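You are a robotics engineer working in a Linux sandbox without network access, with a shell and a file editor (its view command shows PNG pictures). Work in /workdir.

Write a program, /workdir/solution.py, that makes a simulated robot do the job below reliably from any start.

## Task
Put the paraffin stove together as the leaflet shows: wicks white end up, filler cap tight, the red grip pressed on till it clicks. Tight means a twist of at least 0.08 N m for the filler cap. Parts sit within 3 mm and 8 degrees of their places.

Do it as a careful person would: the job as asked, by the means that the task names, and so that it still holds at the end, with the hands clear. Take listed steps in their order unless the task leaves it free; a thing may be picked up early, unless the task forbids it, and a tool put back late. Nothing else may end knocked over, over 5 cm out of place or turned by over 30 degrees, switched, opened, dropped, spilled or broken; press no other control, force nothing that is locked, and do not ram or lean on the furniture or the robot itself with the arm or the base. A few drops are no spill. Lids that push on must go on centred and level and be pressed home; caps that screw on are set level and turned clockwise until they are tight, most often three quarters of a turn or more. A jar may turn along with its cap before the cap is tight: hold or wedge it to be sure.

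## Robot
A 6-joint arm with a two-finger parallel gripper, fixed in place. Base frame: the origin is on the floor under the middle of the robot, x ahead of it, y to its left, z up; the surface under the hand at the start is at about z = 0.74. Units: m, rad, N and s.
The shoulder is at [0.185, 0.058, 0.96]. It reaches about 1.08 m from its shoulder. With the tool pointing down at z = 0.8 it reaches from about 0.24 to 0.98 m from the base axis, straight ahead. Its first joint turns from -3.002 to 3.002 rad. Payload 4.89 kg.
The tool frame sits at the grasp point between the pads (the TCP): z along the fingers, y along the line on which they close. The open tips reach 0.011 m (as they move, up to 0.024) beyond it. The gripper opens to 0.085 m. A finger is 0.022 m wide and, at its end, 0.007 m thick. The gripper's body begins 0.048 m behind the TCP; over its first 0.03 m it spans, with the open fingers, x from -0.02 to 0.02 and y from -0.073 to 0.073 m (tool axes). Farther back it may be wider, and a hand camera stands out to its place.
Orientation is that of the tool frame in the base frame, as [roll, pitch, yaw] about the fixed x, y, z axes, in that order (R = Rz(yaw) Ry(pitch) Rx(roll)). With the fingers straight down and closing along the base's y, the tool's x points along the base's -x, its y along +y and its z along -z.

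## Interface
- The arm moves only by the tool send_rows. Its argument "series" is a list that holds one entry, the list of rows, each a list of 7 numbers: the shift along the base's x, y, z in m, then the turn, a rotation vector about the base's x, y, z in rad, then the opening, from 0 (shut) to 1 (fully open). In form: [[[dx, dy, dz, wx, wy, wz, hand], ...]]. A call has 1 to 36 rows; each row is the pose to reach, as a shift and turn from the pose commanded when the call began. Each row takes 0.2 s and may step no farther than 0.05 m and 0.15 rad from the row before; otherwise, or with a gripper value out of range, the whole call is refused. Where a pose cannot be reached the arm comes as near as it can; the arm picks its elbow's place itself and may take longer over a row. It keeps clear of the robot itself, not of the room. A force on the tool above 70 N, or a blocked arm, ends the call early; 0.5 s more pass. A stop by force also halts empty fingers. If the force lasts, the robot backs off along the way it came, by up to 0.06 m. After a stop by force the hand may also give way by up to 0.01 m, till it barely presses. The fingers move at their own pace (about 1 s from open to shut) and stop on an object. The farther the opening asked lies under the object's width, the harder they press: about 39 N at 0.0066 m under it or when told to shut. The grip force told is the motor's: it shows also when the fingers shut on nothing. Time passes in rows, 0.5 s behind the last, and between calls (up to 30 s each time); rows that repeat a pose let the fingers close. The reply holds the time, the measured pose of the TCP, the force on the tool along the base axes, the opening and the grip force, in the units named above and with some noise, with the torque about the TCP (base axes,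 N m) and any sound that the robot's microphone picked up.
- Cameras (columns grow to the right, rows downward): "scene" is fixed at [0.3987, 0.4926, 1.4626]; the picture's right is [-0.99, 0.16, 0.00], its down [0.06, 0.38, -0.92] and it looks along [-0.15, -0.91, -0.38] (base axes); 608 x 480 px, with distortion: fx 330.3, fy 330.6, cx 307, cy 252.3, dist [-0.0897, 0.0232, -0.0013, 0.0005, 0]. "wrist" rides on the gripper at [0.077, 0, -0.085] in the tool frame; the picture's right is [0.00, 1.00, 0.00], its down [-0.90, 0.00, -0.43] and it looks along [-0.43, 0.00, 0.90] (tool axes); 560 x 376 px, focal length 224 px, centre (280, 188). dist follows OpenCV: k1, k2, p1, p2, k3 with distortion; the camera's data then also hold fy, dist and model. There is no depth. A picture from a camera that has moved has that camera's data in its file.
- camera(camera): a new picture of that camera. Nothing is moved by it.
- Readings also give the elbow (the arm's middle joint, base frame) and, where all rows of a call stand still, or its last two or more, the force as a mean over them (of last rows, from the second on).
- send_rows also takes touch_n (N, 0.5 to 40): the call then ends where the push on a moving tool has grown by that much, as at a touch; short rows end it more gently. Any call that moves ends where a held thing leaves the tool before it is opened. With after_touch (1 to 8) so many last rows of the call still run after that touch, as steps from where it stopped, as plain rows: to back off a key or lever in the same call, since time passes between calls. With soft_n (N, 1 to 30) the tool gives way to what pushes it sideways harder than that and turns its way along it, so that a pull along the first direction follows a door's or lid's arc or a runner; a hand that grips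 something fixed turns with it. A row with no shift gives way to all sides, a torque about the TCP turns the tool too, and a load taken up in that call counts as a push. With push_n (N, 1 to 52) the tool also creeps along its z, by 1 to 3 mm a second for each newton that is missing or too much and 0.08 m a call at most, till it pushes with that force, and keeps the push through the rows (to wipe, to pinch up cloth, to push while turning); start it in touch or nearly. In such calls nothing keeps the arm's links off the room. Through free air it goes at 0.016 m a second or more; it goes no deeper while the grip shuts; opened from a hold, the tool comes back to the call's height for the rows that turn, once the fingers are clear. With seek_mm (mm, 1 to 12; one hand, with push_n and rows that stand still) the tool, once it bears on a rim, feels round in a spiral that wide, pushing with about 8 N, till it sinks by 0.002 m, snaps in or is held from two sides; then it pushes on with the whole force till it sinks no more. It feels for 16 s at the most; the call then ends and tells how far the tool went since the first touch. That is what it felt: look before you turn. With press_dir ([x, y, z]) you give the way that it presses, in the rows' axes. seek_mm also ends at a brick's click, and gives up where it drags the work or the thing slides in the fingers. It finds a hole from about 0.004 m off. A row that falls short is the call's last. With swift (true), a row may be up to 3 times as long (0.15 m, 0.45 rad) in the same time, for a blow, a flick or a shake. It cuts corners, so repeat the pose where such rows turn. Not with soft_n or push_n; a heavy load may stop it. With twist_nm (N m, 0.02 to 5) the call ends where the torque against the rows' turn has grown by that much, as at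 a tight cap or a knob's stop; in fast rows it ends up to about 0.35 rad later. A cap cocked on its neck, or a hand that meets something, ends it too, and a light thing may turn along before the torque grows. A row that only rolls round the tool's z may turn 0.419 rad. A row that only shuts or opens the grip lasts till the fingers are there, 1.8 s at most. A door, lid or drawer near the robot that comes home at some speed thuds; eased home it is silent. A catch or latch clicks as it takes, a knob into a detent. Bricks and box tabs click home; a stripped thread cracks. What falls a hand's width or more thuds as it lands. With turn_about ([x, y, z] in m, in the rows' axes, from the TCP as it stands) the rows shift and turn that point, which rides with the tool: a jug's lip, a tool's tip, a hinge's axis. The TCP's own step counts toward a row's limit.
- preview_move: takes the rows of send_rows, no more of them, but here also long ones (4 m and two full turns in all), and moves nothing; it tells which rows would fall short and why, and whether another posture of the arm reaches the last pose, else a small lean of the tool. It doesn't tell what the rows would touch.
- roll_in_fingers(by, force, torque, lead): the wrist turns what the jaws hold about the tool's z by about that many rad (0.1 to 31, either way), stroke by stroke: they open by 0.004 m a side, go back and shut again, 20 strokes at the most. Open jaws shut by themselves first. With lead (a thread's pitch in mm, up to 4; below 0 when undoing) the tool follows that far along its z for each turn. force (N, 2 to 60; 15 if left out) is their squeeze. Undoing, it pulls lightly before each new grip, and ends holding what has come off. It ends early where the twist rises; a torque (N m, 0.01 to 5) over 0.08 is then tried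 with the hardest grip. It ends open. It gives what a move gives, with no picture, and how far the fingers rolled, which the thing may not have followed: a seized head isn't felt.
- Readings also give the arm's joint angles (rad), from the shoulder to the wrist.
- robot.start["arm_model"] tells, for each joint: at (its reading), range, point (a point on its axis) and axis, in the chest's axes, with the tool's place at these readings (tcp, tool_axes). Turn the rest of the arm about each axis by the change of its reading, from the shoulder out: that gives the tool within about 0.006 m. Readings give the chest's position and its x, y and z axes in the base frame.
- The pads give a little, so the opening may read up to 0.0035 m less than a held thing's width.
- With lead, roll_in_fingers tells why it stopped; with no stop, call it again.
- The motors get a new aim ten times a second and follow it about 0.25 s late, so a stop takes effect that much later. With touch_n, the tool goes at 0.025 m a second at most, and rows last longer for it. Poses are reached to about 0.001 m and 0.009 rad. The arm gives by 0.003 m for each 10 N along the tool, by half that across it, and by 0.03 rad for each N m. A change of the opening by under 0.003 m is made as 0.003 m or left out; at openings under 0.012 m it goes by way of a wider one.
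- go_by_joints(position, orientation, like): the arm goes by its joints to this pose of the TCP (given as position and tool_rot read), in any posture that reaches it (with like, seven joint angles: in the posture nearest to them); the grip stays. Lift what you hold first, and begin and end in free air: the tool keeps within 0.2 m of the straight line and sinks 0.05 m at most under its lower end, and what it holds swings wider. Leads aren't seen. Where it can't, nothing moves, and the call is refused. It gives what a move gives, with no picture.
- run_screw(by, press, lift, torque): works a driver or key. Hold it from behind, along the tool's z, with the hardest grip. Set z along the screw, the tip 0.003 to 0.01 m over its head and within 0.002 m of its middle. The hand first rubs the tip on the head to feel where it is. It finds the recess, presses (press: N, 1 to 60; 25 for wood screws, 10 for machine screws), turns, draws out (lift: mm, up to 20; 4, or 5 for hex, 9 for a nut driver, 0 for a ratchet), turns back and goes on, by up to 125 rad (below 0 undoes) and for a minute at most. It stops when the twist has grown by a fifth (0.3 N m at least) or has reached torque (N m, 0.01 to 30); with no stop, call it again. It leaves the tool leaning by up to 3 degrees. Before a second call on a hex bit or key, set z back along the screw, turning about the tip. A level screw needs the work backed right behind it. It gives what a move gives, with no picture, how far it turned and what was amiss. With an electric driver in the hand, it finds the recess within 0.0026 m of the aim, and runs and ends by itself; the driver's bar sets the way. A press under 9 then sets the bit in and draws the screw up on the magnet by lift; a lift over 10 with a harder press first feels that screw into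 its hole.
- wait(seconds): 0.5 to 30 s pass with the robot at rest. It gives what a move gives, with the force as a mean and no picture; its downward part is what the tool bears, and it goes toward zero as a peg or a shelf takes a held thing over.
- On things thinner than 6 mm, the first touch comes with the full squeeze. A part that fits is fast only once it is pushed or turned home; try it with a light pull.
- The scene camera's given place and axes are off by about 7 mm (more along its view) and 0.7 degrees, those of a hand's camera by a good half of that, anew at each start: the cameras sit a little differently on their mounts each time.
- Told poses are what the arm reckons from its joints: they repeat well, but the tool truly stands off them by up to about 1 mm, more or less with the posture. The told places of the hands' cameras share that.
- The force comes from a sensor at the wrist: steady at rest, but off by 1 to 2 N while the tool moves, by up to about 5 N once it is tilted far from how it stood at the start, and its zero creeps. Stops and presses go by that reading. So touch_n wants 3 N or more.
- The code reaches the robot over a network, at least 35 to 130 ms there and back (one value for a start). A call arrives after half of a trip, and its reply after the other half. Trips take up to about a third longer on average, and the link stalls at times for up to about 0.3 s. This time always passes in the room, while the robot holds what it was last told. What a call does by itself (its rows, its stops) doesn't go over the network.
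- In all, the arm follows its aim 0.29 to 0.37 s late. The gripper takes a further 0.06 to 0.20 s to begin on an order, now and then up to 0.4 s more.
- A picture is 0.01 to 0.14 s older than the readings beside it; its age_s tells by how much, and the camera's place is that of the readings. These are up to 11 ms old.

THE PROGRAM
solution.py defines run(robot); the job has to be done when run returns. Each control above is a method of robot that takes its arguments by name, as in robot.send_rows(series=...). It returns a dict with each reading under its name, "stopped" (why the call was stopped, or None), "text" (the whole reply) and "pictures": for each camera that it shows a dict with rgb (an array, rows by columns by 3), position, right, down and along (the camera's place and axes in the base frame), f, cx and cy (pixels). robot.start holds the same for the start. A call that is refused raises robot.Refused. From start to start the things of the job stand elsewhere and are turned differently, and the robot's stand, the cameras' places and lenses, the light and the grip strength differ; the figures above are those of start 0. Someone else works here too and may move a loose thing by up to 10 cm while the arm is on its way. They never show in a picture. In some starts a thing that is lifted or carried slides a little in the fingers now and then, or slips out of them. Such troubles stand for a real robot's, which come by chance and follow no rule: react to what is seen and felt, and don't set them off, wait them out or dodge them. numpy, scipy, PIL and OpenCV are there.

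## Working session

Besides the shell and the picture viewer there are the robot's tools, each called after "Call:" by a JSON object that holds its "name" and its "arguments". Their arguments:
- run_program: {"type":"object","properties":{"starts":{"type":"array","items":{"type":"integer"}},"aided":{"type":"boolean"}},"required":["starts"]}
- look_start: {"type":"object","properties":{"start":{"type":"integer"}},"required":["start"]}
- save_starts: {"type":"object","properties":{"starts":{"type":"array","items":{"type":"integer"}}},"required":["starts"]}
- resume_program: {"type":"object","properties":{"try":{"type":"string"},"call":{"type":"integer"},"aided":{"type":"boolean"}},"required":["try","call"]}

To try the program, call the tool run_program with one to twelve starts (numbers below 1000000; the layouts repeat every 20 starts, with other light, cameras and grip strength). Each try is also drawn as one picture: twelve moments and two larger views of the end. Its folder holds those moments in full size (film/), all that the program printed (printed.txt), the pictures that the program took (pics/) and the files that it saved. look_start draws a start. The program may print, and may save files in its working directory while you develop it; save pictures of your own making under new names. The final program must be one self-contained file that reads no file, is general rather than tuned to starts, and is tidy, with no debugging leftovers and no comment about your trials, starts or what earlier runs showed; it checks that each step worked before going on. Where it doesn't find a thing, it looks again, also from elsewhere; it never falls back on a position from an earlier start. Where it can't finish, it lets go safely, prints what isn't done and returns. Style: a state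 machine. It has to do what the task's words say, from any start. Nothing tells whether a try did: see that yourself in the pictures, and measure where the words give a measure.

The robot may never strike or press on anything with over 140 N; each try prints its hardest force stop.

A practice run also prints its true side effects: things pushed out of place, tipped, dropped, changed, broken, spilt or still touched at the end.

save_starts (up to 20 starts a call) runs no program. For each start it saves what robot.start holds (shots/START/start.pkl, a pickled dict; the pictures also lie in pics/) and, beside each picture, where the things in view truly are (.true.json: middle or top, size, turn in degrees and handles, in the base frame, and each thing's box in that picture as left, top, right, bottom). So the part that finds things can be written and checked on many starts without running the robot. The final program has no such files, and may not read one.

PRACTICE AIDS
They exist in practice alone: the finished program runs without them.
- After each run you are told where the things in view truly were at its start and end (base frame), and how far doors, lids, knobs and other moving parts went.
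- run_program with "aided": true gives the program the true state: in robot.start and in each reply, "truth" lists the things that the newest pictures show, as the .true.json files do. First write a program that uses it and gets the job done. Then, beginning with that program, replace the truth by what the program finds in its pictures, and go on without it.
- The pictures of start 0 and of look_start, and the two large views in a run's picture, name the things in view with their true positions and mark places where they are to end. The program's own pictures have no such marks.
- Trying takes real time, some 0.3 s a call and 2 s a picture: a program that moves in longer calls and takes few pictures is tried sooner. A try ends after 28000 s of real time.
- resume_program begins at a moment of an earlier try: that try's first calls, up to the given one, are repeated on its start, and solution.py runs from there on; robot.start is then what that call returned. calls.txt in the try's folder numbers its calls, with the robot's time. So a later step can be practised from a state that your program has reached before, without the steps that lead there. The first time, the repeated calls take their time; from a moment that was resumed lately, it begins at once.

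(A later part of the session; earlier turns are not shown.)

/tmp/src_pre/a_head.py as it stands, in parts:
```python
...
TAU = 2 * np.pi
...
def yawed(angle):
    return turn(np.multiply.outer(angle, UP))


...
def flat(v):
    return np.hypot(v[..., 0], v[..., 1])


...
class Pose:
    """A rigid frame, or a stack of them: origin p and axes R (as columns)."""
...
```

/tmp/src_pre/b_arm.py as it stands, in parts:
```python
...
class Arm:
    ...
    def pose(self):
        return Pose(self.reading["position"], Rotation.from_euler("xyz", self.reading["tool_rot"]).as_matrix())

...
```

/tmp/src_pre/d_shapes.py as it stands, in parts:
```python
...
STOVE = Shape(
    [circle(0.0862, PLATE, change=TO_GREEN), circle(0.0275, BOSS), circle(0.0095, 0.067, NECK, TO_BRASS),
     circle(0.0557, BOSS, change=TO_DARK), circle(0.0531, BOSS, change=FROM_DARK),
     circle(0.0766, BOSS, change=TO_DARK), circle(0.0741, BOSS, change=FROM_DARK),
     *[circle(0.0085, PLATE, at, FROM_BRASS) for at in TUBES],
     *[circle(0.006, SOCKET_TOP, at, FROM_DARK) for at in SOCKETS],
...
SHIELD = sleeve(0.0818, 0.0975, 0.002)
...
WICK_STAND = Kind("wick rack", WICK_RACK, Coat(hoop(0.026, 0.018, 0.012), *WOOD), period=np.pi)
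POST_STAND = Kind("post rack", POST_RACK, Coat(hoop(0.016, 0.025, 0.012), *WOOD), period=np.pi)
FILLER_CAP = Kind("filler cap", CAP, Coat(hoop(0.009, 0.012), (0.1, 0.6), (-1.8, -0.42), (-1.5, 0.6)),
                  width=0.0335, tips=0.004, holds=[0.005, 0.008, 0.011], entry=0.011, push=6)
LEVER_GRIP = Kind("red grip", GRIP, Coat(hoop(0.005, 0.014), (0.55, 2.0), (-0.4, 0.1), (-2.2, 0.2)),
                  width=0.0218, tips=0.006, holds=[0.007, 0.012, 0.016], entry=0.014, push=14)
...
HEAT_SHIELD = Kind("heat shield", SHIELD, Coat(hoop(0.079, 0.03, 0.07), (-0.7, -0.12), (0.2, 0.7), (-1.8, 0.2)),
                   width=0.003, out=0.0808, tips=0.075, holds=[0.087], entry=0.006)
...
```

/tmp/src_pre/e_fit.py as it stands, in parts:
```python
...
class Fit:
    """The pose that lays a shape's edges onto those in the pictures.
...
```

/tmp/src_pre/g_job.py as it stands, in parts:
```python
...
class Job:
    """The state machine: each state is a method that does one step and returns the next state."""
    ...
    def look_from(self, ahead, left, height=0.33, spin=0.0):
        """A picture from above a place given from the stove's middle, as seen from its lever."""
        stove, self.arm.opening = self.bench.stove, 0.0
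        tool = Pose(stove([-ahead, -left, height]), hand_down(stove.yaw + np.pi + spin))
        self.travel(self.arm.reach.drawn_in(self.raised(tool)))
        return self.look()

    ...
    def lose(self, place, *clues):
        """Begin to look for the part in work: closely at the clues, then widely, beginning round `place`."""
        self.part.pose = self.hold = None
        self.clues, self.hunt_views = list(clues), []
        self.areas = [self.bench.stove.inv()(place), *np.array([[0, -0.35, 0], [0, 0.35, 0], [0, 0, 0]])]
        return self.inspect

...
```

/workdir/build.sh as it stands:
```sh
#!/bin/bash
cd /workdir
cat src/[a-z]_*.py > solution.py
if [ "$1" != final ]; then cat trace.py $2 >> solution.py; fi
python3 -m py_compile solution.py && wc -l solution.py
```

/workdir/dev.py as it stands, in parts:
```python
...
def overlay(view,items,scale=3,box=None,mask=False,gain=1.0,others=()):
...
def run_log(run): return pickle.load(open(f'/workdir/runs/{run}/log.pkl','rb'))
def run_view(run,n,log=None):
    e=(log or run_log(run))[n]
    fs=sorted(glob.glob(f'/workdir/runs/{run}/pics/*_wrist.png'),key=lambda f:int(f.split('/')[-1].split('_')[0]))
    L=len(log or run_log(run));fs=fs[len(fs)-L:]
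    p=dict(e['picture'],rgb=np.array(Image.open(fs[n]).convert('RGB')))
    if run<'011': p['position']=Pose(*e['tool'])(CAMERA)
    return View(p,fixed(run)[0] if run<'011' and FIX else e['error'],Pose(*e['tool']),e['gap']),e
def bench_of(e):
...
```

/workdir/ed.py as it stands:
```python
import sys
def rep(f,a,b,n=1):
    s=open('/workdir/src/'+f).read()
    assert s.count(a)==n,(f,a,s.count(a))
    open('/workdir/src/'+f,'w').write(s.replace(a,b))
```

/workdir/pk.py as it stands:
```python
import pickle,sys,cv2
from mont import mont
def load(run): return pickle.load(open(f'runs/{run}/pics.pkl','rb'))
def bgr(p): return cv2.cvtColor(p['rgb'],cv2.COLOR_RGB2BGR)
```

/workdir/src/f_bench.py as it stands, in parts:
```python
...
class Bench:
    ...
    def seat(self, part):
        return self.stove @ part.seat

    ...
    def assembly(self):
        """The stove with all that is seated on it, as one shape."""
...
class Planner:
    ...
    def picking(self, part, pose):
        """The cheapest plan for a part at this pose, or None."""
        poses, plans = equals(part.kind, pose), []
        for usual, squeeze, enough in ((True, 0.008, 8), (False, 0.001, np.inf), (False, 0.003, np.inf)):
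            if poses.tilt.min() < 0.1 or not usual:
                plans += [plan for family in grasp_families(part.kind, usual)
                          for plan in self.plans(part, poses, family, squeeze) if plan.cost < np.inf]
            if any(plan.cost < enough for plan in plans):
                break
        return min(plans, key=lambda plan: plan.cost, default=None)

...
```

```bash
cd /workdir && python3 - <<'E'
from ed import rep
rep('f_bench.py','''        for usual, squeeze, enough in ((True, 0.008, 8), (False, 0.001, np.inf), (False, 0.003, np.inf)):
''','''        for usual, squeeze in ((True, 0.008), (False, 0.001), (False, 0.003), (False, 0.006)):
''')
rep('f_bench.py','''            if any(plan.cost < enough for plan in plans):
''','''            if any(plan.cost < 8 or not usual for plan in plans):
''')
E
cat trace.py; cat y1.py; echo ------; cat y2.py; ls runs | tail -30; tail -5 runs/015_start87/calls.txt; grep -n "ring" runs/015_start87/printed.txt | head -40
```

```text
# ---- development trace
import pickle as _pk, traceback as _tb
_LOG=[];_N=[0]
def _pp(p): return None if p is None else (p.p.copy(),p.R.copy())
def _mm(v): return '['+' '.join('%.1f'%(1000*x) for x in v)+']'
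def _say(*a):
    open('trace.txt','a').write(' '.join(map(str,a))+'\n')
_look0=Job.look
def _look(self):
    v=_look0(self);v.n=_N[0];_N[0]+=1
    b=self.bench
    _LOG.append(dict(n=v.n,state=self._st,tool=_pp(v.tool),gap=v.gap,error=self.error.copy(),table=self.table,hold=_pp(self.hold),part=b.parts.index(self.part) if self.part else None,
        stove=_pp(b.stove),leaflet=_pp(b.leaflet),racks={k.name:_pp(p) for k,p in b.racks.items()},poses=[_pp(p.pose) for p in b.parts],seated=[p.seated for p in b.parts],t=self.arm.reading['time_s'],
        picture={k:x for k,x in v.picture.items() if k!='rgb'}))
    _LOG[-1]['truth']=_T[0]
    if _T[0] and self.hold: _say('     TRUE-held',_truth(self.part.kind,self.arm.pose@self.hold))
    _pk.dump(_LOG,open('log.pkl','wb'))
    _say('   pic',v.n);return v
Job.look=_look
_fit0=Fit.__init__;_Q=[0]
def _fit(self,shape,pose,views,*a,**k):
    _fit0(self,shape,pose,views,*a,**k)
    if not _Q[0]:
        nm=([n for n,x in globals().items() if x is shape]+['ASSEMBLY'])[0]
        _say('     fit',nm,'sup %.2f'%self.support,self.count,_mm((self.state*self.scale)[:6]),_mm(self.change) if self.change.any() else '')
Fit.__init__=_fit
def _quiet(f,tell):
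    def g(*a,**k):
        _Q[0]+=1
        try: r=f(*a,**k)
        finally: _Q[0]-=1
        if not _Q[0]: tell(r,*a)
        return r
    return g
search=_quiet(search,lambda f,kind,*a:_say('     search',kind.name,f and ('sup %.2f'%f.support,_mm(f.pose.p),'%.0f'%np.degrees(f.pose.yaw))))
search_fallen=_quiet(search_fallen,lambda F,kind,*a:_say('     FALLEN',' ; '.join('s%.2f m%.0f c%.2f t%.0f %s %s'%(f.support,f.merit,f.colour,np.degrees(f.pose.tilt),_mm(f.pose(kind.shape.middle)),_truth(kind,f.pose,5)) for f in F[:3])))
fit_held=_quiet(fit_held,lambda f,kind,pose,view,*a:_say('     held sup %.2f'%f.support,f.count,'moved',_mm((f.pose.p-pose.p)@view.tool.R),'tilt %.3f'%f.pose.tilt,_truth(kind,f.pose)))
fit_camera=_quiet(fit_camera,lambda r,*a:_say('     camera sup %.2f'%r[0].support,_mm(r[1])))
colour_match=_quiet(colour_match,lambda c,*a:_say('     colour %.2f'%c))
Job.review=_quiet(Job.review,lambda *a:0)
Planner.place_for=_quiet(Planner.place_for,lambda q,s,part,plan,*a:_say('     PLACE',_mm(q.p),'tilt %.0f slant %.0f'%(np.degrees(q.tilt),180-np.degrees((q@plan.grasp).tilt))))
Planner.picking=_quiet(Planner.picking,lambda p,*a:_say('     PLAN',p and 'cost %.1f %s %s slant %.0f lean %.0f tcp %s'%(p.cost,'usual' if p.family.usual else 'rescue','direct' if p.direct else 'aside',180-np.degrees((p.pose@p.grasp).tilt),180-np.degrees(p.grasp.tilt),_mm(p.grasp.p))))
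_ms0=Bench.move_stove
def _ms(self,pose): _say('     STOVE MOVED',_mm(pose.p-self.stove.p),'%.3f'%(pose.yaw-self.stove.yaw));_ms0(self,pose)
Bench.move_stove=_ms
_note0=Arm.note
def _note(self,r):
    _note0(self,r)
    ex=[l for l in r['text'].splitlines() if l.split(':')[0].strip() not in ('time_s','position','tool_rot','contact_force','moment','finger_gap','grasp_force','joint angles','elbow','chest position','chest axes','mean force') and not l.startswith('joints allow')]
    _say('      t%.1f'%r['time_s'],_mm(self.pose.p),'F',np.round(self.force,1).tolist(),'gap %.1f'%(1000*r['finger_gap']),' | '.join(('TOUCH' if 'as much as was asked' in e else e[:160]) for e in ex))
Arm.note=_note
def _wrap(name):
    f=getattr(Job,name)
    def g(self,*a):
        self._st=name;p=self.part
        _say('%s %s'%(name,'' if p is None else '%s#%d'%(p.kind.name,self.bench.parts.index(p))))
        try: r=f(self,*a)
        except Exception as e:
            _say('  !!',repr(e) if isinstance(e,Trouble) else _tb.format_exc());raise
        if self.hold and self.target and name in('aim','insert'): _say('   above seat %.1f'%(1000*self.above_seat()),'off',_mm((self.arm.pose(self.hold.p)-self.target.p)[:2]),'tilt %.3f'%(self.arm.pose@self.hold).tilt)
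        return r
    g.__name__=name;setattr(Job,name,g)
for _n in ('find_stove calibrate survey find_part hunt inspect approach take lift carry set_aside aim insert tighten release press check recover finish give_up report nudge clear_way').split():
    if hasattr(Job,_n): _wrap(_n)

_T=[None]
class _Proxy:
    def __init__(s,r): s._r=r
    def __getattr__(s,k): return getattr(s._r,k)
    def camera(s,**k):
        r=s._r.camera(**k);_T[0]=r.get('truth');return r
def _truth(kind,pose,back=1):
    T=[t for e in _LOG[-back:] if e['truth'] for t in (e['truth']['things'] if isinstance(e['truth'],dict) else e['truth'])]
    w=kind.name.split();mid=pose(kind.shape.middle)
    T=[t for t in T if w[-1] in t['name'] and 'centre' in t and (w[-1]!='sleeve' or w[0] in t['name'])]
    if not T: return ''
    t=min(T,key=lambda t:np.linalg.norm(t['centre']-mid))
    return '(true %s t%s)'%(_mm(t['centre']-mid),t.get('tilt'))
_run0=run
def run(robot): _run0(_Proxy(robot))

def _rec(self):
    arm,part=self.arm,self.part
    if part is None: return None
    if not self.hold:
        part.setbacks+=1
        if part.setbacks>3: part.seated=True
        arm.set_gap(part.kind.width + part.kind.play);arm.shift(UP*.04)
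        return self.choose
    if arm.gap>0.001: return None
    print('LOST',part.kind.name,_mm(arm.pose.p-self.bench.stove.p))
    self._st='lost';self.hold=None;at=arm.pose.p.copy();part.pose=None
    S=self.bench.stove;az=S.yaw+np.pi
    for off,sp in (((-.06,0),0),((-.06,.13),0),((-.06,-.13),0)):
        p=at_height(at+yawed(az)@[off[0],off[1],0],S.p[2]+.27)
        self.travel(arm.reach.drawn_in(Pose(p,hand_down(az+sp))));self.look()
    T=_T[0];T=T['things'] if isinstance(T,dict) else T
    for t in T:
        if part.kind.name.split()[-1] in t['name'] and (t.get('tilt') or 'wick' not in t['name']): print('  ',t['centre'],t.get('tilt'),_mm(S.inv()(t['centre'])))
    part.seated=True
    if part.kind is SMALL: self.bench.parts[11].seated=True
    if part.kind is STOVE_POST: self.bench.parts[-1].seated=True
    return self.choose
_rec.__name__='recover';Job.recover=_rec
------

import random as _rn
def _seed(self): 
    if not hasattr(self,'_rng'):
        self._rng=r=_rn.Random(int(abs(self.arm.reading['time_s'])*1000+self.bench.stove.p[0]*1e6))
        P=self.bench.parts;self._drop=set();self._skip=set()
        for i in (0,1): (self._drop if r.random()<.85 else self._skip).add(i)
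        w=list(range(2,10));r.shuffle(w);self._drop|=set(w[:3]);self._skip|=set(w[6:])
        if r.random()<.5:
            self._drop|={10,11,12,13,17};self._skip|={14,15,16}
        else: self._drop|={14,15,16,17}
        for i in self._skip: P[i].seated=True
_choose0=Job.choose
def _choose(self): _seed(self);return _choose0(self)
_choose.__name__='choose';Job.choose=_choose
_carry0=Job.carry
def _carry(self):
    i=self.bench.parts.index(self.part)
    if i not in self._drop: return _carry0(self)
    part,arm,kind=self.part,self.arm,self.part.kind
    arm.shift(UP*(0.04 if part.stand else 0.015),0.008)
    seat=self.bench.seat(part)
    goal=self.planner.placing(part,self.hold.inv())[1]@self.hold.inv()
    top=self.bench.skyline(seat.p,seat.p,kind.shape.radius+0.02,part)
    rec=[];send=arm.send
    arm.send=lambda poses,**k:(rec.extend(poses),(_ for _ in ()).throw(StopIteration))
    try: self.travel(Pose(goal.p+UP*(top+0.022-seat.p[2]),goal.R))
    except (StopIteration,RuntimeError): pass
    del arm.send
    n=self._rng.randrange(len(rec));rec=rec[:n+4]
    if len(rec)>30: arm.send(rec[:-20]);n-=len(rec)-20;rec=rec[-20:]
    rows=[[*map(float,q.p-arm.aim.p),*map(float,Rotation.from_matrix(q.R@arm.aim.R.T).as_rotvec()),0 if k<n else min((kind.width+.012)/FULL_GAP,1)] for k,q in enumerate(rec)]
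    arm.opening=kind.width+.012
    arm.note(self.robot.send_rows(series=[rows]));arm.aim=arm.pose
    arm.shift(UP*.04,.02)
    self._st='lost';self.hold=None;S=self.bench.stove
    c=S.inv()((part.pose.p+arm.pose.p)/2);self._last=part.pose;part.pose=None;arm.opening=0.
    for a,l,sp in ((-.03,0,0),(0,.16,0),(0,-.16,0),(.13,0,1.6),(-.15,0,-1.6)):
        self.look_from(min(a-c[0],.1),l-c[1],.27,sp)
        _LOG[-1].update(centre=S(c),last=_pp(self._last))
    part.seated=True
    return self.choose
_carry.__name__='carry';Job.carry=_carry
def _rec(self):
    arm,part=self.arm,self.part
    if part is None: return None
    part.setbacks+=1
    if part.setbacks>1 or self.hold: part.seated=True
    if self.hold: part.pose=None
    self.hold=None
    arm.set_gap(part.kind.width + part.kind.play);arm.shift(UP*.04)
    return self.choose
_rec.__name__='recover';Job.recover=_rec
013_start62
013_start63
013_start64
013_start65
013_start66
013_start67
014_start68
014_start69
014_start70
014_start71
014_start72
014_start73
014_start74
014_start75
014_start76
014_start77
014_start78
014_start79
015_start80
015_start81
015_start82
015_start83
015_start84
015_start85
015_start86
015_start87
015_start88
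015_start89
015_start90
015_start91
571 1585.4 s send_rows
572 1591.0 s send_rows
573 1591.1 s camera
574 1594.4 s send_rows
575 1594.5 s camera
7:approach: there is no way to get at the pot ring
8:approach: there is no way to get at the pot ring
9:approach: there is no way to get at the pot ring
10:approach: there is no way to get at the pot ring
11:approach: there is no way to get at the pot ring
12:approach: there is no way to get at the pot ring
13:approach: there is no way to get at the pot ring
14:approach: there is no way to get at the pot ring
```

Call:
{"name": "save_starts", "arguments": {"starts": [86,87,91]}}

```text
shots/86: start.pkl, pics/000_scene.true.json, pics/000_wrist.true.json
shots/87: start.pkl, pics/000_scene.true.json, pics/000_wrist.true.json
shots/91: start.pkl, pics/000_scene.true.json, pics/000_wrist.true.json
```

```bash
cd /workdir && cat > mkres.py <<'E'
import sys,pickle,base64
run,n=sys.argv[1],int(sys.argv[2])
L=pickle.load(open(f'runs/{run}/log.pkl','rb'));e=dict(L[n]);e.pop('truth');e.pop('picture')
st=pickle.load(open(f'shots/{run.split("start")[1]}/start.pkl','rb'))
e['model']={k:st[k] for k in ('arm_model','chest position')}
cams=[l.split() for l in open(f'runs/{run}/calls.txt') if l.strip().endswith('camera')]
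print('call',cams[len(cams)-len(L)+n],e['t'],e['state'],e['part'],e['seated'])
open('res.py','w').write('''
import base64 as _b
_E=_pk.loads(_b.b64decode(%r))
_init0=Job.__init__
def _init(self,robot):
    e=_E
    for k,v in e['model'].items(): robot.start.setdefault(k,v)
    _init0(self,robot);b=self.bench;b.stove=Pose(*e['stove']);b.leaflet=e['leaflet'] and Pose(*e['leaflet'])
    for k in (WICK_STAND,POST_STAND):
        if k.name in e['racks']: b.racks[k]=Pose(*e['racks'][k.name])
    for p,q,s in zip(b.parts,e['poses'],e['seated']):
        p.pose=q and Pose(*q);p.seated=s;p.fastened=s and p.kind in(FILLER_CAP,LEVER_GRIP)
    for p in b.parts:
        if p.seated and p.pose:
            for t in b.parts:
                if t.kind is p.kind and flat(b.seat(t).p-p.pose.p)<.005: p.seat,t.seat=t.seat,p.seat;break
    self.error=e['error'];self.table=e['table'];self.part=b.parts[e['part']];self.restart=self.choose
Job.__init__=_init
def _fs(self):
    self._st='x';p=self.part.pose;self.overviews=[self.look_from(0,0),self.look_from(-0.08, 0.33), self.look_from(-0.08, -0.35)]
    return self.lose(p.p,p)
_fs.__name__='find_stove';Job.find_stove=_fs
'''%base64.b64encode(pickle.dumps(e)))
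E
```

```text
(no output)
```

```bash
cd /workdir; python3 mkres.py 015_start87 129 && ./build.sh dev res.py; head -5 runs/015_start87/calls.txt
```

```text
call ['482', '1239.6', 's', 'camera'] 1239.4 inspect 17 [True, True, True, True, True, True, True, True, True, True, True, True, True, True, True, True, True, False]
2101 solution.py
1 0.1 s camera
2 4.5 s send_rows
3 4.7 s camera
4 10.3 s send_rows
5 10.4 s camera
```

Call:
{"name": "resume_program", "arguments": {"try": "015_start87", "call": 482, "aided": true}}

```text
start 87: the program ran to its end; ended at 1417 s after 55 calls; force stops 0; side effects: none; picture: runs/017_start87/film.png
truly, at the start (base frame, m): stove wick middle [0.677, -0.217, 0.77], turned -135.0 degrees; stove wick middle [0.655, -0.238, 0.77], turned -135.0 degrees; stove wick middle [0.634, -0.26, 0.77], turned -135.0 degrees; stove wick middle [0.613, -0.281, 0.77], turned -135.0 degrees; stove wick middle [0.653, -0.193, 0.77], turned -135.0 degrees; stove wick middle [0.631, -0.214, 0.77], turned -135.0 degrees; stove wick middle [0.61, -0.236, 0.77], turned -135.0 degrees; stove wick middle [0.589, -0.257, 0.77], turned -135.0 degrees; small pierced sleeve middle [0.402, -0.685, 0.777], turned -125.0 degrees; large pierced sleeve middle [0.176, -0.778, 0.78], turned -41.0 degrees; heat shield middle [0.464, -0.898, 0.789], turned -155.0 degrees; flame spreader middle [0.24, -0.651, 0.753], turned -141.0 degrees; stove post middle [0.781, -0.159, 0.816], turned -135.0 degrees; stove post middle [0.806, -0.184, 0.816], turned -135.0 degrees; stove post middle [0.832, -0.209, 0.816], turned -135.0 degrees; pot ring middle [0.773, -0.351, 0.75], turned -130.0 degrees
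truly, at the end (base frame, m): stove wick middle [0.572, -0.472, 0.824], turned 150.0 degrees; small pierced sleeve middle [0.555, -0.513, 0.867], turned -110.0 degrees; large pierced sleeve middle [0.555, -0.514, 0.87], turned -11.0 degrees; heat shield middle [0.554, -0.513, 0.879], turned 158.0 degrees; flame spreader middle [0.555, -0.513, 0.911], turned -111.0 degrees; stove post middle [0.455, -0.54, 0.871], turned -117.0 degrees; stove post middle [0.582, -0.413, 0.871], turned 135.0 degrees; pot ring middle [0.562, -0.521, 0.945], turned -135.0 degrees; filler cap middle [0.519, -0.645, 0.805], turned -88.0 degrees; lever grip middle [0.459, -0.417, 0.82], turned -109.0 degrees; stove tank middle [0.539, -0.51, 0.788], turned -135.0 degrees
The stove is put together.
```

```bash
cd /workdir && grep -v "^      t[0-9]" runs/017_start87/trace.txt | grep -v "     fit\|   pic" | cut -c1-200 | head -70
```

```text
inspect pot ring#17
     FALLEN s0.77 m296 c0.84 t180 [744.5 -329.0 750.5] (true [4.5 -10.0 -0.5] t180)
approach pot ring#17
     PLAN cost 33.5 rescue aside slant 50 lean 130 tcp [-113.6 0.0 -11.9]
take pot ring#17
lift pot ring#17
set_aside pot ring#17
     PLACE [828.8 -403.8 829.2] tilt 72 slant 58
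inspect pot ring#17
     FALLEN s0.97 m453 c0.93 t0 [794.4 -425.0 750.1] (true [0.6 10.0 -0.1] t0)
approach pot ring#17
     PLAN cost 0.6 usual direct slant 0 lean 0 tcp [54.0 0.0 28.2]
     colour 0.80
take pot ring#17
lift pot ring#17
carry pot ring#17
aim pot ring#17
     TRUE-held (true [7.5 -7.5 0.4] t0)
     held sup 0.77 185 moved [0.7 -0.1 -0.2] tilt 0.007 (true [7.4 -8.3 0.2] t0)
   above seat 41.9 off [-0.5 0.1] tilt 0.007
insert pot ring#17
   above seat 0.2 off [0.2 -0.3] tilt 0.004
release pot ring#17
check pot ring#17
     colour 1.00
finish 
report 
```

View /workdir/runs/017_start87/film.png

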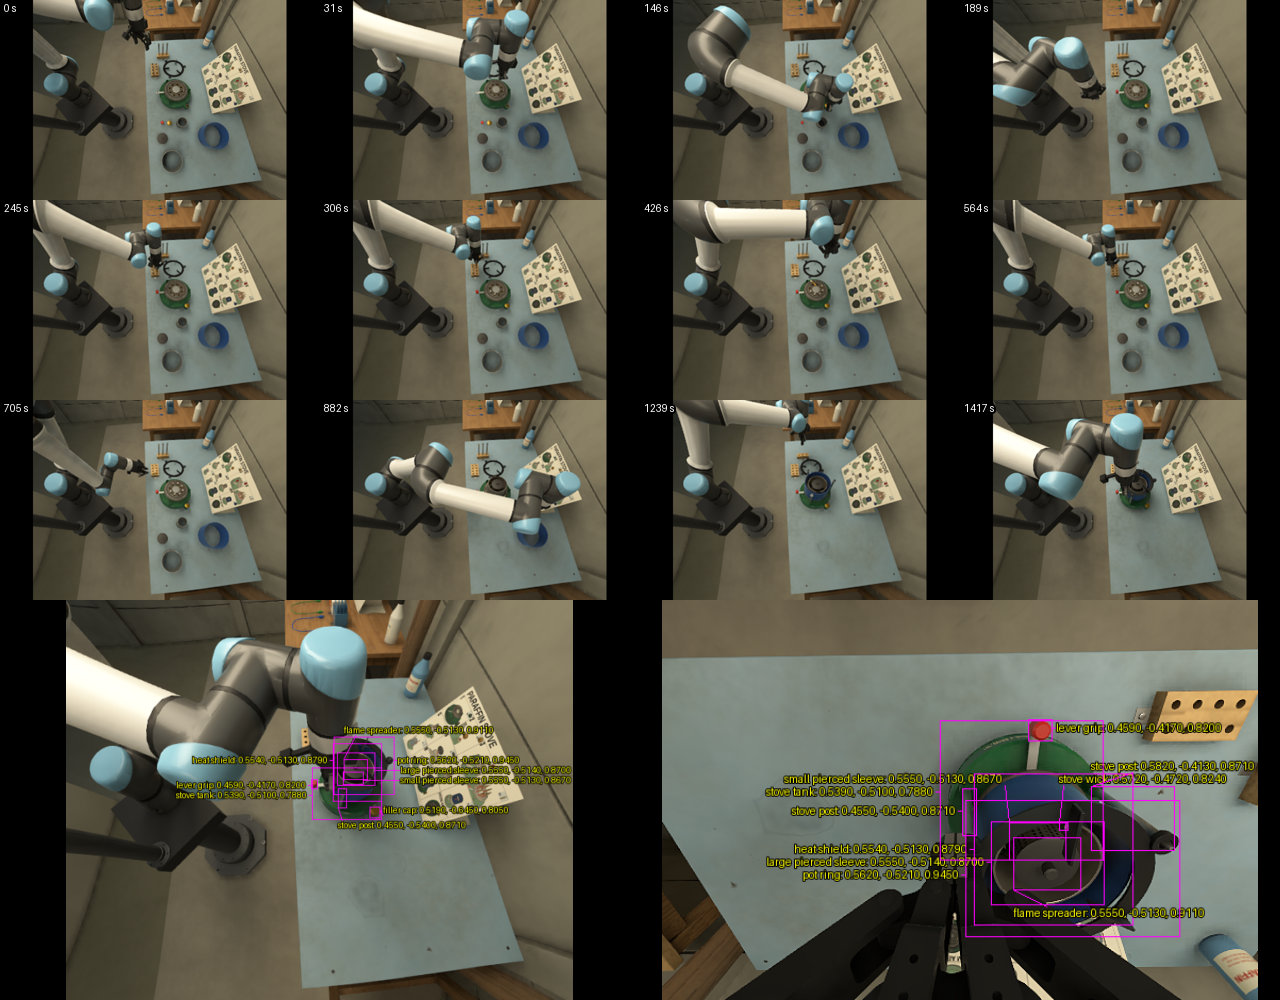

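```bash
cd /workdir && python3 mkres.py 015_start91 33; python3 mkres.py 015_start86 15 && ./build.sh dev res.py
```

```text
call ['120', '343.2', 's', 'camera'] 343.2 inspect 3 [True, True, True, False, False, False, False, False, False, False, False, False, False, False, False, False, False, False]
call ['54', '202.3', 's', 'camera'] 202.2 inspect 1 [True, False, False, False, False, False, False, False, False, False, False, False, False, False, False, False, False, False]
2101 solution.py
```

Call:
{"name": "resume_program", "arguments": {"try": "015_start86", "call": 54, "aided": true}}

```text
start 86: the program ran to its end; ended at 1049 s after 356 calls; force stops 0; side effects: none; picture: runs/018_start86/film.png
truly, at the start (base frame, m): stove wick middle [0.818, -0.147, 0.77], turned -135.0 degrees; stove wick middle [0.797, -0.168, 0.77], turned -135.0 degrees; stove wick middle [0.776, -0.189, 0.77], turned -135.0 degrees; stove wick middle [0.754, -0.21, 0.77], turned -135.0 degrees; stove wick middle [0.794, -0.122, 0.77], turned -135.0 degrees; stove wick middle [0.773, -0.144, 0.77], turned -135.0 degrees; stove wick middle [0.752, -0.165, 0.77], turned -135.0 degrees; stove wick middle [0.73, -0.186, 0.77], turned -135.0 degrees; small pierced sleeve middle [0.495, -0.527, 0.777], turned 40.0 degrees; large pierced sleeve middle [0.352, -0.781, 0.78], turned 46.0 degrees; heat shield middle [0.588, -0.692, 0.789], turned -138.0 degrees; flame spreader middle [0.352, -0.608, 0.753], turned 144.0 degrees; stove post middle [0.922, -0.088, 0.816], turned -135.0 degrees; stove post middle [0.947, -0.113, 0.816], turned -135.0 degrees; stove post middle [0.973, -0.139, 0.816], turned -135.0 degrees; pot ring middle [0.89, -0.265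, 0.75], turned -128.0 degrees
truly, at the end (base frame, m): stove wick middle [0.706, -0.48, 0.824], turned -143.0 degrees; stove wick middle [0.672, -0.485, 0.824], turned 169.0 degrees; stove wick middle [0.644, -0.464, 0.824], turned 169.0 degrees; stove wick middle [0.722, -0.418, 0.824], turned 149.0 degrees; stove wick middle [0.727, -0.452, 0.824], turned -158.0 degrees; small pierced sleeve middle [0.683, -0.442, 0.867], turned 56.0 degrees; large pierced sleeve middle [0.683, -0.441, 0.87], turned 90.0 degrees; heat shield middle [0.697, -0.442, 0.882], turned -123.0 degrees; flame spreader middle [0.683, -0.442, 0.911], turned -177.0 degrees; stove post middle [0.922, -0.088, 0.816], turned -135.0 degrees; stove post middle [0.947, -0.113, 0.816], turned -135.0 degrees; stove post middle [0.973, -0.139, 0.816], turned -135.0 degrees; pot ring middle [0.89, -0.265, 0.75], turned -128.0 degrees; filler cap middle [0.666, -0.577, 0.805], turned -47.0 degrees; lever grip middle [0.576, -0.359, 0.82], turned 140.0 degrees; stove tank middle [0.668, -0.44, 0.788], turned -127.0 degrees
the heat shield is not where it was
the heat shield is nowhere to be seen
Not in place: heat shield, post, post, post, pot ring
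```

```bash
cd /workdir && grep -v "^      t[0-9]" runs/018_start86/trace.txt | grep -v "     fit\|   pic" | cut -c1-200 | head -40; echo ...; awk '/approach heat shield/{c++} c>=2' runs/018_start86/trace.txt | cut -c1-220 | head -90
```

```text
inspect red grip#1
     FALLEN s0.80 m48 c0.98 t91 [509.0 -622.8 750.2] 
approach red grip#1
     PLAN None
     PLAN cost 11.7 rescue direct slant 43 lean 50 tcp [-21.2 0.0 23.4]
     PLAN cost 0.0 usual direct slant 0 lean 0 tcp [0.0 0.0 65.0]
     colour 0.84
take small sleeve#10
lift small sleeve#10
set_aside small sleeve#10
     PLACE [456.3 -512.0 739.4] tilt 0 slant 0
inspect small sleeve#10
     FALLEN s0.75 m112 c0.78 t0 [456.6 -512.5 776.7] (true [-0.6 -0.5 0.3] t0)
approach red grip#1
     PLAN cost 15.6 rescue direct slant 41 lean 50 tcp [-15.7 0.0 29.2]
     PLAN cost 11.7 rescue direct slant 43 lean 50 tcp [-21.2 0.0 23.4]
     PLAN cost 4.9 rescue direct slant 31 lean 60 tcp [-18.1 0.0 16.7]
take red grip#1
lift red grip#1
carry red grip#1
aim red grip#1
     TRUE-held 
     held sup 0.90 29 moved [-1.5 -0.1 1.4] tilt 0.005 
   above seat 44.1 off [-0.3 -0.1] tilt 0.005
insert red grip#1
   above seat 2.6 off [0.8 0.0] tilt 0.015
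release red grip#1
press red grip#1
check red grip#1
     colour 1.00
approach wick#2
     PLAN cost 2.1 usual direct slant 0 lean 0 tcp [0.0 0.0 68.3]
     colour 1.00
take wick#2
lift wick#2
carry wick#2
aim wick#2
     TRUE-held (true [-0.8 -0.8 0.7] t0)
     held sup 0.93 29 moved [-0.5 0.0 0.0] tilt 0.003 (true [-1.0 -0.8 0.8] t0)
     TRUE-held (true [-1.0 -1.0 0.6] t0)
...
approach heat shield#13
     PLAN cost 0.4 usual direct slant 0 lean 0 tcp [0.0 80.8 99.2]
      t681.3 [647.3 -645.2 886.3] F [0.0, -0.1, 0.3] gap 18.8 
   pic 60
     fit SHIELD sup 0.65 200 [-0.2 -0.0 0.0 0.0 0.0 0.0] 
     colour 1.00
take heat shield#13
      t682.9 [648.0 -644.0 868.5] F [0.1, -0.2, 0.3] gap 18.8 
      t685.3 [647.9 -644.1 838.7] F [0.0, -0.5, 0.4] gap 18.8 
      t686.6 [647.9 -644.1 838.7] F [-0.0, -0.2, 0.4] gap 3.6 
lift heat shield#13
      t687.9 [647.8 -643.8 853.3] F [0.2, -0.2, -1.9] gap 3.6 
carry heat shield#13
      t692.6 [737.3 -372.1 1038.4] F [-0.1, -0.6, -2.0] gap 3.6 
aim heat shield#13
     TRUE-held (true [-0.5 -0.2 0.2] t1)
   pic 61
     held sup 0.72 127 moved [-0.0 1.3 0.6] tilt 0.009 (true [-1.0 -0.8 0.8] t1)
     fit STOVE sup 0.67 191 [-0.6 0.2 0.0 0.0 0.0 0.3] 
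      t694.0 [736.5 -372.3 1038.3] F [-0.1, -1.1, -2.3] gap 3.6 
      t699.7 [736.5 -372.4 942.0] F [0.3, -0.1, -1.7] gap 3.6 
     TRUE-held (true [-0.1 -0.6 1.2] t1)
   pic 62
     held sup 0.74 94 moved [0.2 0.4 0.5] tilt 0.015 (true [-0.1 -0.8 1.6] t1)
     fit STOVE sup 0.67 155 [-0.3 0.3 0.0 0.0 0.0 0.9] 
      t701.0 [736.5 -372.4 942.2] F [0.1, -0.2, -1.6] gap 3.6 
      t702.2 [737.0 -373.2 942.6] F [0.0, -0.2, -1.2] gap 3.6 
   above seat 12.8 off [0.3 -0.2] tilt 0.015
insert heat shield#13
      t704.5 [738.1 -372.1 931.6] F [5.3, 0.1, 1.6] gap 3.2 TOUCH
      t705.6 [736.9 -373.2 933.9] F [-0.4, -0.7, -1.9] gap 3.6 
     TRUE-held (true [-2.5 0.1 2.6] t3)
   pic 63
     held sup 0.50 93 moved [3.4 -0.6 -0.7] tilt 0.047 (true [-1.2 -0.3 1.9] t3)
     fit STOVE sup 0.08 153 [-0.0 -0.2 0.0 0.0 0.0 -0.2] 
     fit ASSEMBLY sup 0.16 474 [-0.2 -0.0 0.0 0.0 0.0 -0.1] 
     fit ASSEMBLY sup 0.19 475 [-0.8 -0.7 0.0 0.0 0.0 16.3] 
     fit ASSEMBLY sup 0.48 509 [-2.4 -0.8 0.0 0.0 0.0 -45.6] 
     fit ASSEMBLY sup 0.17 487 [0.7 2.4 0.0 0.0 0.0 4.0] 
     fit ASSEMBLY sup 0.15 393 [-1.1 0.3 0.0 0.0 0.0 63.1] 
     fit STOVE sup 0.08 153 [-0.0 -0.2 0.0 0.0 0.0 -0.2] 
      t707.7 [737.3 -371.9 929.9] F [0.0, -0.4, 1.8] gap 3.6 
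      t708.8 [738.6 -371.1 929.2] F [-1.9, -0.9, 0.6] gap 3.6 
      t710.0 [738.6 -371.1 929.2] F [-2.2, -0.5, 0.4] gap 3.6 
      t711.1 [739.1 -371.0 929.2] F [-2.3, -1.0, 0.4] gap 3.6 
      t712.5 [740.3 -371.5 926.9] F [-0.8, -0.7, 1.1] gap 3.6 TOUCH
   above seat -0.2 off [2.1 -1.0] tilt 0.018
release heat shield#13
      t713.6 [740.1 -371.6 926.9] F [-0.4, -0.1, 0.6] gap 10.8 
      t715.7 [739.8 -371.6 971.6] F [-0.4, -0.3, 0.1] gap 10.8 
check heat shield#13
   pic 64
     fit SHIELD sup 0.44 160 [-0.8 0.7 1.8 3.5 26.2 0.0] 
     colour 0.75
inspect heat shield#13
      t718.0 [762.8 -332.2 1004.9] F [-0.4, -0.2, 0.0] gap 0.0 
   pic 65
      t721.0 [768.7 -491.6 1003.9] F [-0.3, -0.3, 0.0] gap 0.0 
   pic 66
      t724.1 [618.1 -541.6 1004.7] F [0.1, -0.4, -0.1] gap 0.0 
   pic 67
      t728.8 [629.8 -330.5 1004.7] F [-0.1, -0.4, 0.1] gap 0.0 
   pic 68
      t732.1 [799.2 -443.3 1005.0] F [-0.2, 0.0, 0.4] gap 0.0 
   pic 69
     fit ASSEMBLY sup 0.20 3433 [-0.2 -0.0 0.0 0.0 0.0 -0.1] 
     fit ASSEMBLY sup 0.22 3400 [-2.8 -0.5 0.0 0.0 0.0 48.9] 
     fit ASSEMBLY sup 0.17 3196 [0.4 1.3 0.0 0.0 0.0 -19.1] 
     fit ASSEMBLY sup 0.17 3112 [0.4 -1.5 0.0 0.0 0.0 5.2] 
     fit ASSEMBLY sup 0.41 3333 [-6.5 6.3 0.0 0.0 0.0 35.3] 
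     fit ASSEMBLY sup 0.16 3530 [-0.6 0.6 0.0 0.0 0.0 -3.2] 
     fit ASSEMBLY sup 0.17 3471 [-0.7 -1.3 0.0 0.0 0.0 0.2] 
     fit ASSEMBLY sup 0.21 3420 [-3.1 -1.4 0.0 0.0 0.0 -19.1] 
     fit ASSEMBLY sup 0.50 3334 [-2.6 -1.1 0.0 0.0 0.0 -11.5] 
     fit ASSEMBLY sup 0.19 3380 [-2.3 0.4 0.0 0.0 0.0 13.0] 
     fit ASSEMBLY sup 0.18 3324 [0.4 -1.0 0.0 0.0 0.0 -17.6] 
     fit ASSEMBLY sup 0.50 3331 [-2.7 3.0 0.0 0.0 0.0 41.7] 
     fit ASSEMBLY sup 0.44 3386 [1.3 -9.0 0.0 0.0 0.0 30.1] 
     fit SHIELD sup 0.53 728 [-2.2 0.2 2.1 3.4 49.1 0.0] 
     colour 0.69
     FALLEN s0.57 m10 c0.63 t176 [697.0 -441.3 880.4] (true [-0.0 -0.7 1.6] t4)
inspect heat shield#13
hunt heat shield#13
      t758.0 [798.9 -443.5 1062.9] F [-0.1, 0.0, -0.4] gap 0.0 
      t763.0 [675.0 -419.8 1063.2] F [-0.2, -0.4, 0.1] gap 0.0 
   pic 70
      t766.1 [809.2 -328.2 1062.7] F [-0.4, -0.3, 0.5] gap 0.0 
   pic 71
      t770.2 [582.7 -554.2 1063.2] F [0.0, -0.4, 0.3] gap 0.0 
   pic 72
```

```bash
cd /workdir && cat > t51.py <<'E'
exec(open('/workdir/dev.py').read())
run='018_start86';L=run_log(run)
def tr(e):
    T=e['truth'];T=T['things'] if isinstance(T,dict) else T
    return [(t['name'],t['centre'],t.get('turn'),t.get('yaw')) for t in T if 'tank' in t['name'] or 'small' in t['name']]
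for n in (59,60,61,62,63,64,65,66): print(n,L[n]['t'],tr(L[n]))
e=L[65];b=bench_of(e);print(b.stove.p,np.degrees(b.stove.yaw));shape=b.assembly()
T=Pose([.683,-.4415,b.level],yawed(b.stove.yaw+np.radians(8)))
for ns in ([63],[64],range(65,70),range(70,75)):
    V=[run_view(run,n,L)[0] for n in ns];e=L[ns[0]]
    others=[(p.kind.shape,p.pose) for p in b.parts if p.pose and not p.seated and p.kind is not HEAT_SHIELD]
    if e['hold']: others.append((SHIELD,V[0].tool@Pose(*e['hold'])))
    f=Fit(shape,T,V,[.003,.003,0,0,0,.03],others,spans=(4,3,2,1.5));print(list(ns),'true',f.support,f.count,f.pose.p,np.degrees(f.pose.yaw))
    print('   turns',[round(Fit(shape,f.pose@Pose(R=yawed(a)),V,[.002,.002,0,0,0,.02],others,spans=(3,2,1.5)).support,2) for a in np.arange(8)*TAU/8])
ims=[overlay(run_view(run,n,L)[0],[(STOVE,b.stove)],1.2) for n in (62,63,65,66)]
cv2.imwrite('v/a.png',np.vstack([np.hstack(ims[:2]),np.hstack(ims[2:])]))
E
python3 t51.py; grep -l "STOVE MOVED" runs/01[345]*/trace.txt | xargs grep -B12 "STOVE MOVED" | grep -E "MOVED|trace.txt-[a-z]" | cut -c1-150
```

```text
59 679.0 [('small pierced sleeve', [0.695, -0.442, 0.867], None, 51.0)]
60 681.3 [('small pierced sleeve', [0.695, -0.442, 0.867], None, 51.0)]
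61 692.6 [('small pierced sleeve', [0.695, -0.442, 0.867], None, 51.0)]
62 699.7 [('small pierced sleeve', [0.695, -0.442, 0.867], None, 51.0)]
63 705.6 [('small pierced sleeve', [0.683, -0.442, 0.867], None, 56.0)]
64 715.7 [('small pierced sleeve', [0.683, -0.442, 0.867], None, 56.0)]
65 718.0 [('small pierced sleeve', [0.683, -0.442, 0.867], None, 56.0)]
66 721.0 [('small pierced sleeve', [0.683, -0.442, 0.867], None, 56.0)]
[ 0.6967 -0.4414  0.7394] 134.9797498596531
[63] true 0.6296899732557614 506 [ 0.6843 -0.4403  0.7394] 142.8036396929949
   turns [0.63, 0.51, 0.51, 0.5, 0.53, 0.5, 0.47, 0.45]
[64] true 0.6116003725112535 670 [ 0.684  -0.4404  0.7394] 142.92722315012148
   turns [0.6, 0.51, 0.52, 0.52, 0.51, 0.53, 0.47, 0.48]
[65, 66, 67, 68, 69] true 0.5880986161728289 3277 [ 0.6841 -0.4403  0.7394] 142.84127460830766
   turns [0.58, 0.49, 0.49, 0.5, 0.48, 0.48, 0.47, 0.48]
[70, 71, 72, 73, 74] true 0.61799332118112 3866 [ 0.6839 -0.4404  0.7394] 142.78760727277924
   turns [0.62, 0.48, 0.49, 0.5, 0.5, 0.49, 0.48, 0.48]
runs/013_start56/trace.txt:     STOVE MOVED [-0.4 -0.1 0.0] 2.355
runs/013_start56/trace.txt:     STOVE MOVED [-1.3 -0.7 0.0] 0.010
runs/013_start56/trace.txt-inspect wick#6
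runs/013_start56/trace.txt:     STOVE MOVED [2.2 -0.0 0.0] 0.002
runs/013_start56/trace.txt:     STOVE MOVED [-1.7 0.8 0.0] -0.001
runs/013_start58/trace.txt-inspect flame spreader#11
runs/013_start58/trace.txt:     STOVE MOVED [-0.8 0.0 0.0] -0.008
runs/013_start61/trace.txt-inspect flame spreader#11
runs/013_start61/trace.txt:     STOVE MOVED [-0.6 -0.8 0.0] -0.004
runs/013_start61/trace.txt:     STOVE MOVED [4.8 6.1 0.0] 0.032
runs/013_start61/trace.txt-carry large sleeve#12
runs/013_start61/trace.txt-aim large sleeve#12
runs/013_start61/trace.txt:     STOVE MOVED [-4.3 -5.4 0.0] -0.029
runs/013_start66/trace.txt-inspect post#14
runs/013_start66/trace.txt:     STOVE MOVED [0.3 -0.1 0.0] 0.003
runs/014_start77/trace.txt:     STOVE MOVED [2.7 -1.2 0.0] -0.030
runs/014_start77/trace.txt:     STOVE MOVED [-2.6 1.1 0.0] 0.030
runs/015_start89/trace.txt:     STOVE MOVED [2.4 2.0 0.0] -0.013
runs/015_start91/trace.txt:     STOVE MOVED [0.7 0.2 0.0] -0.010
```

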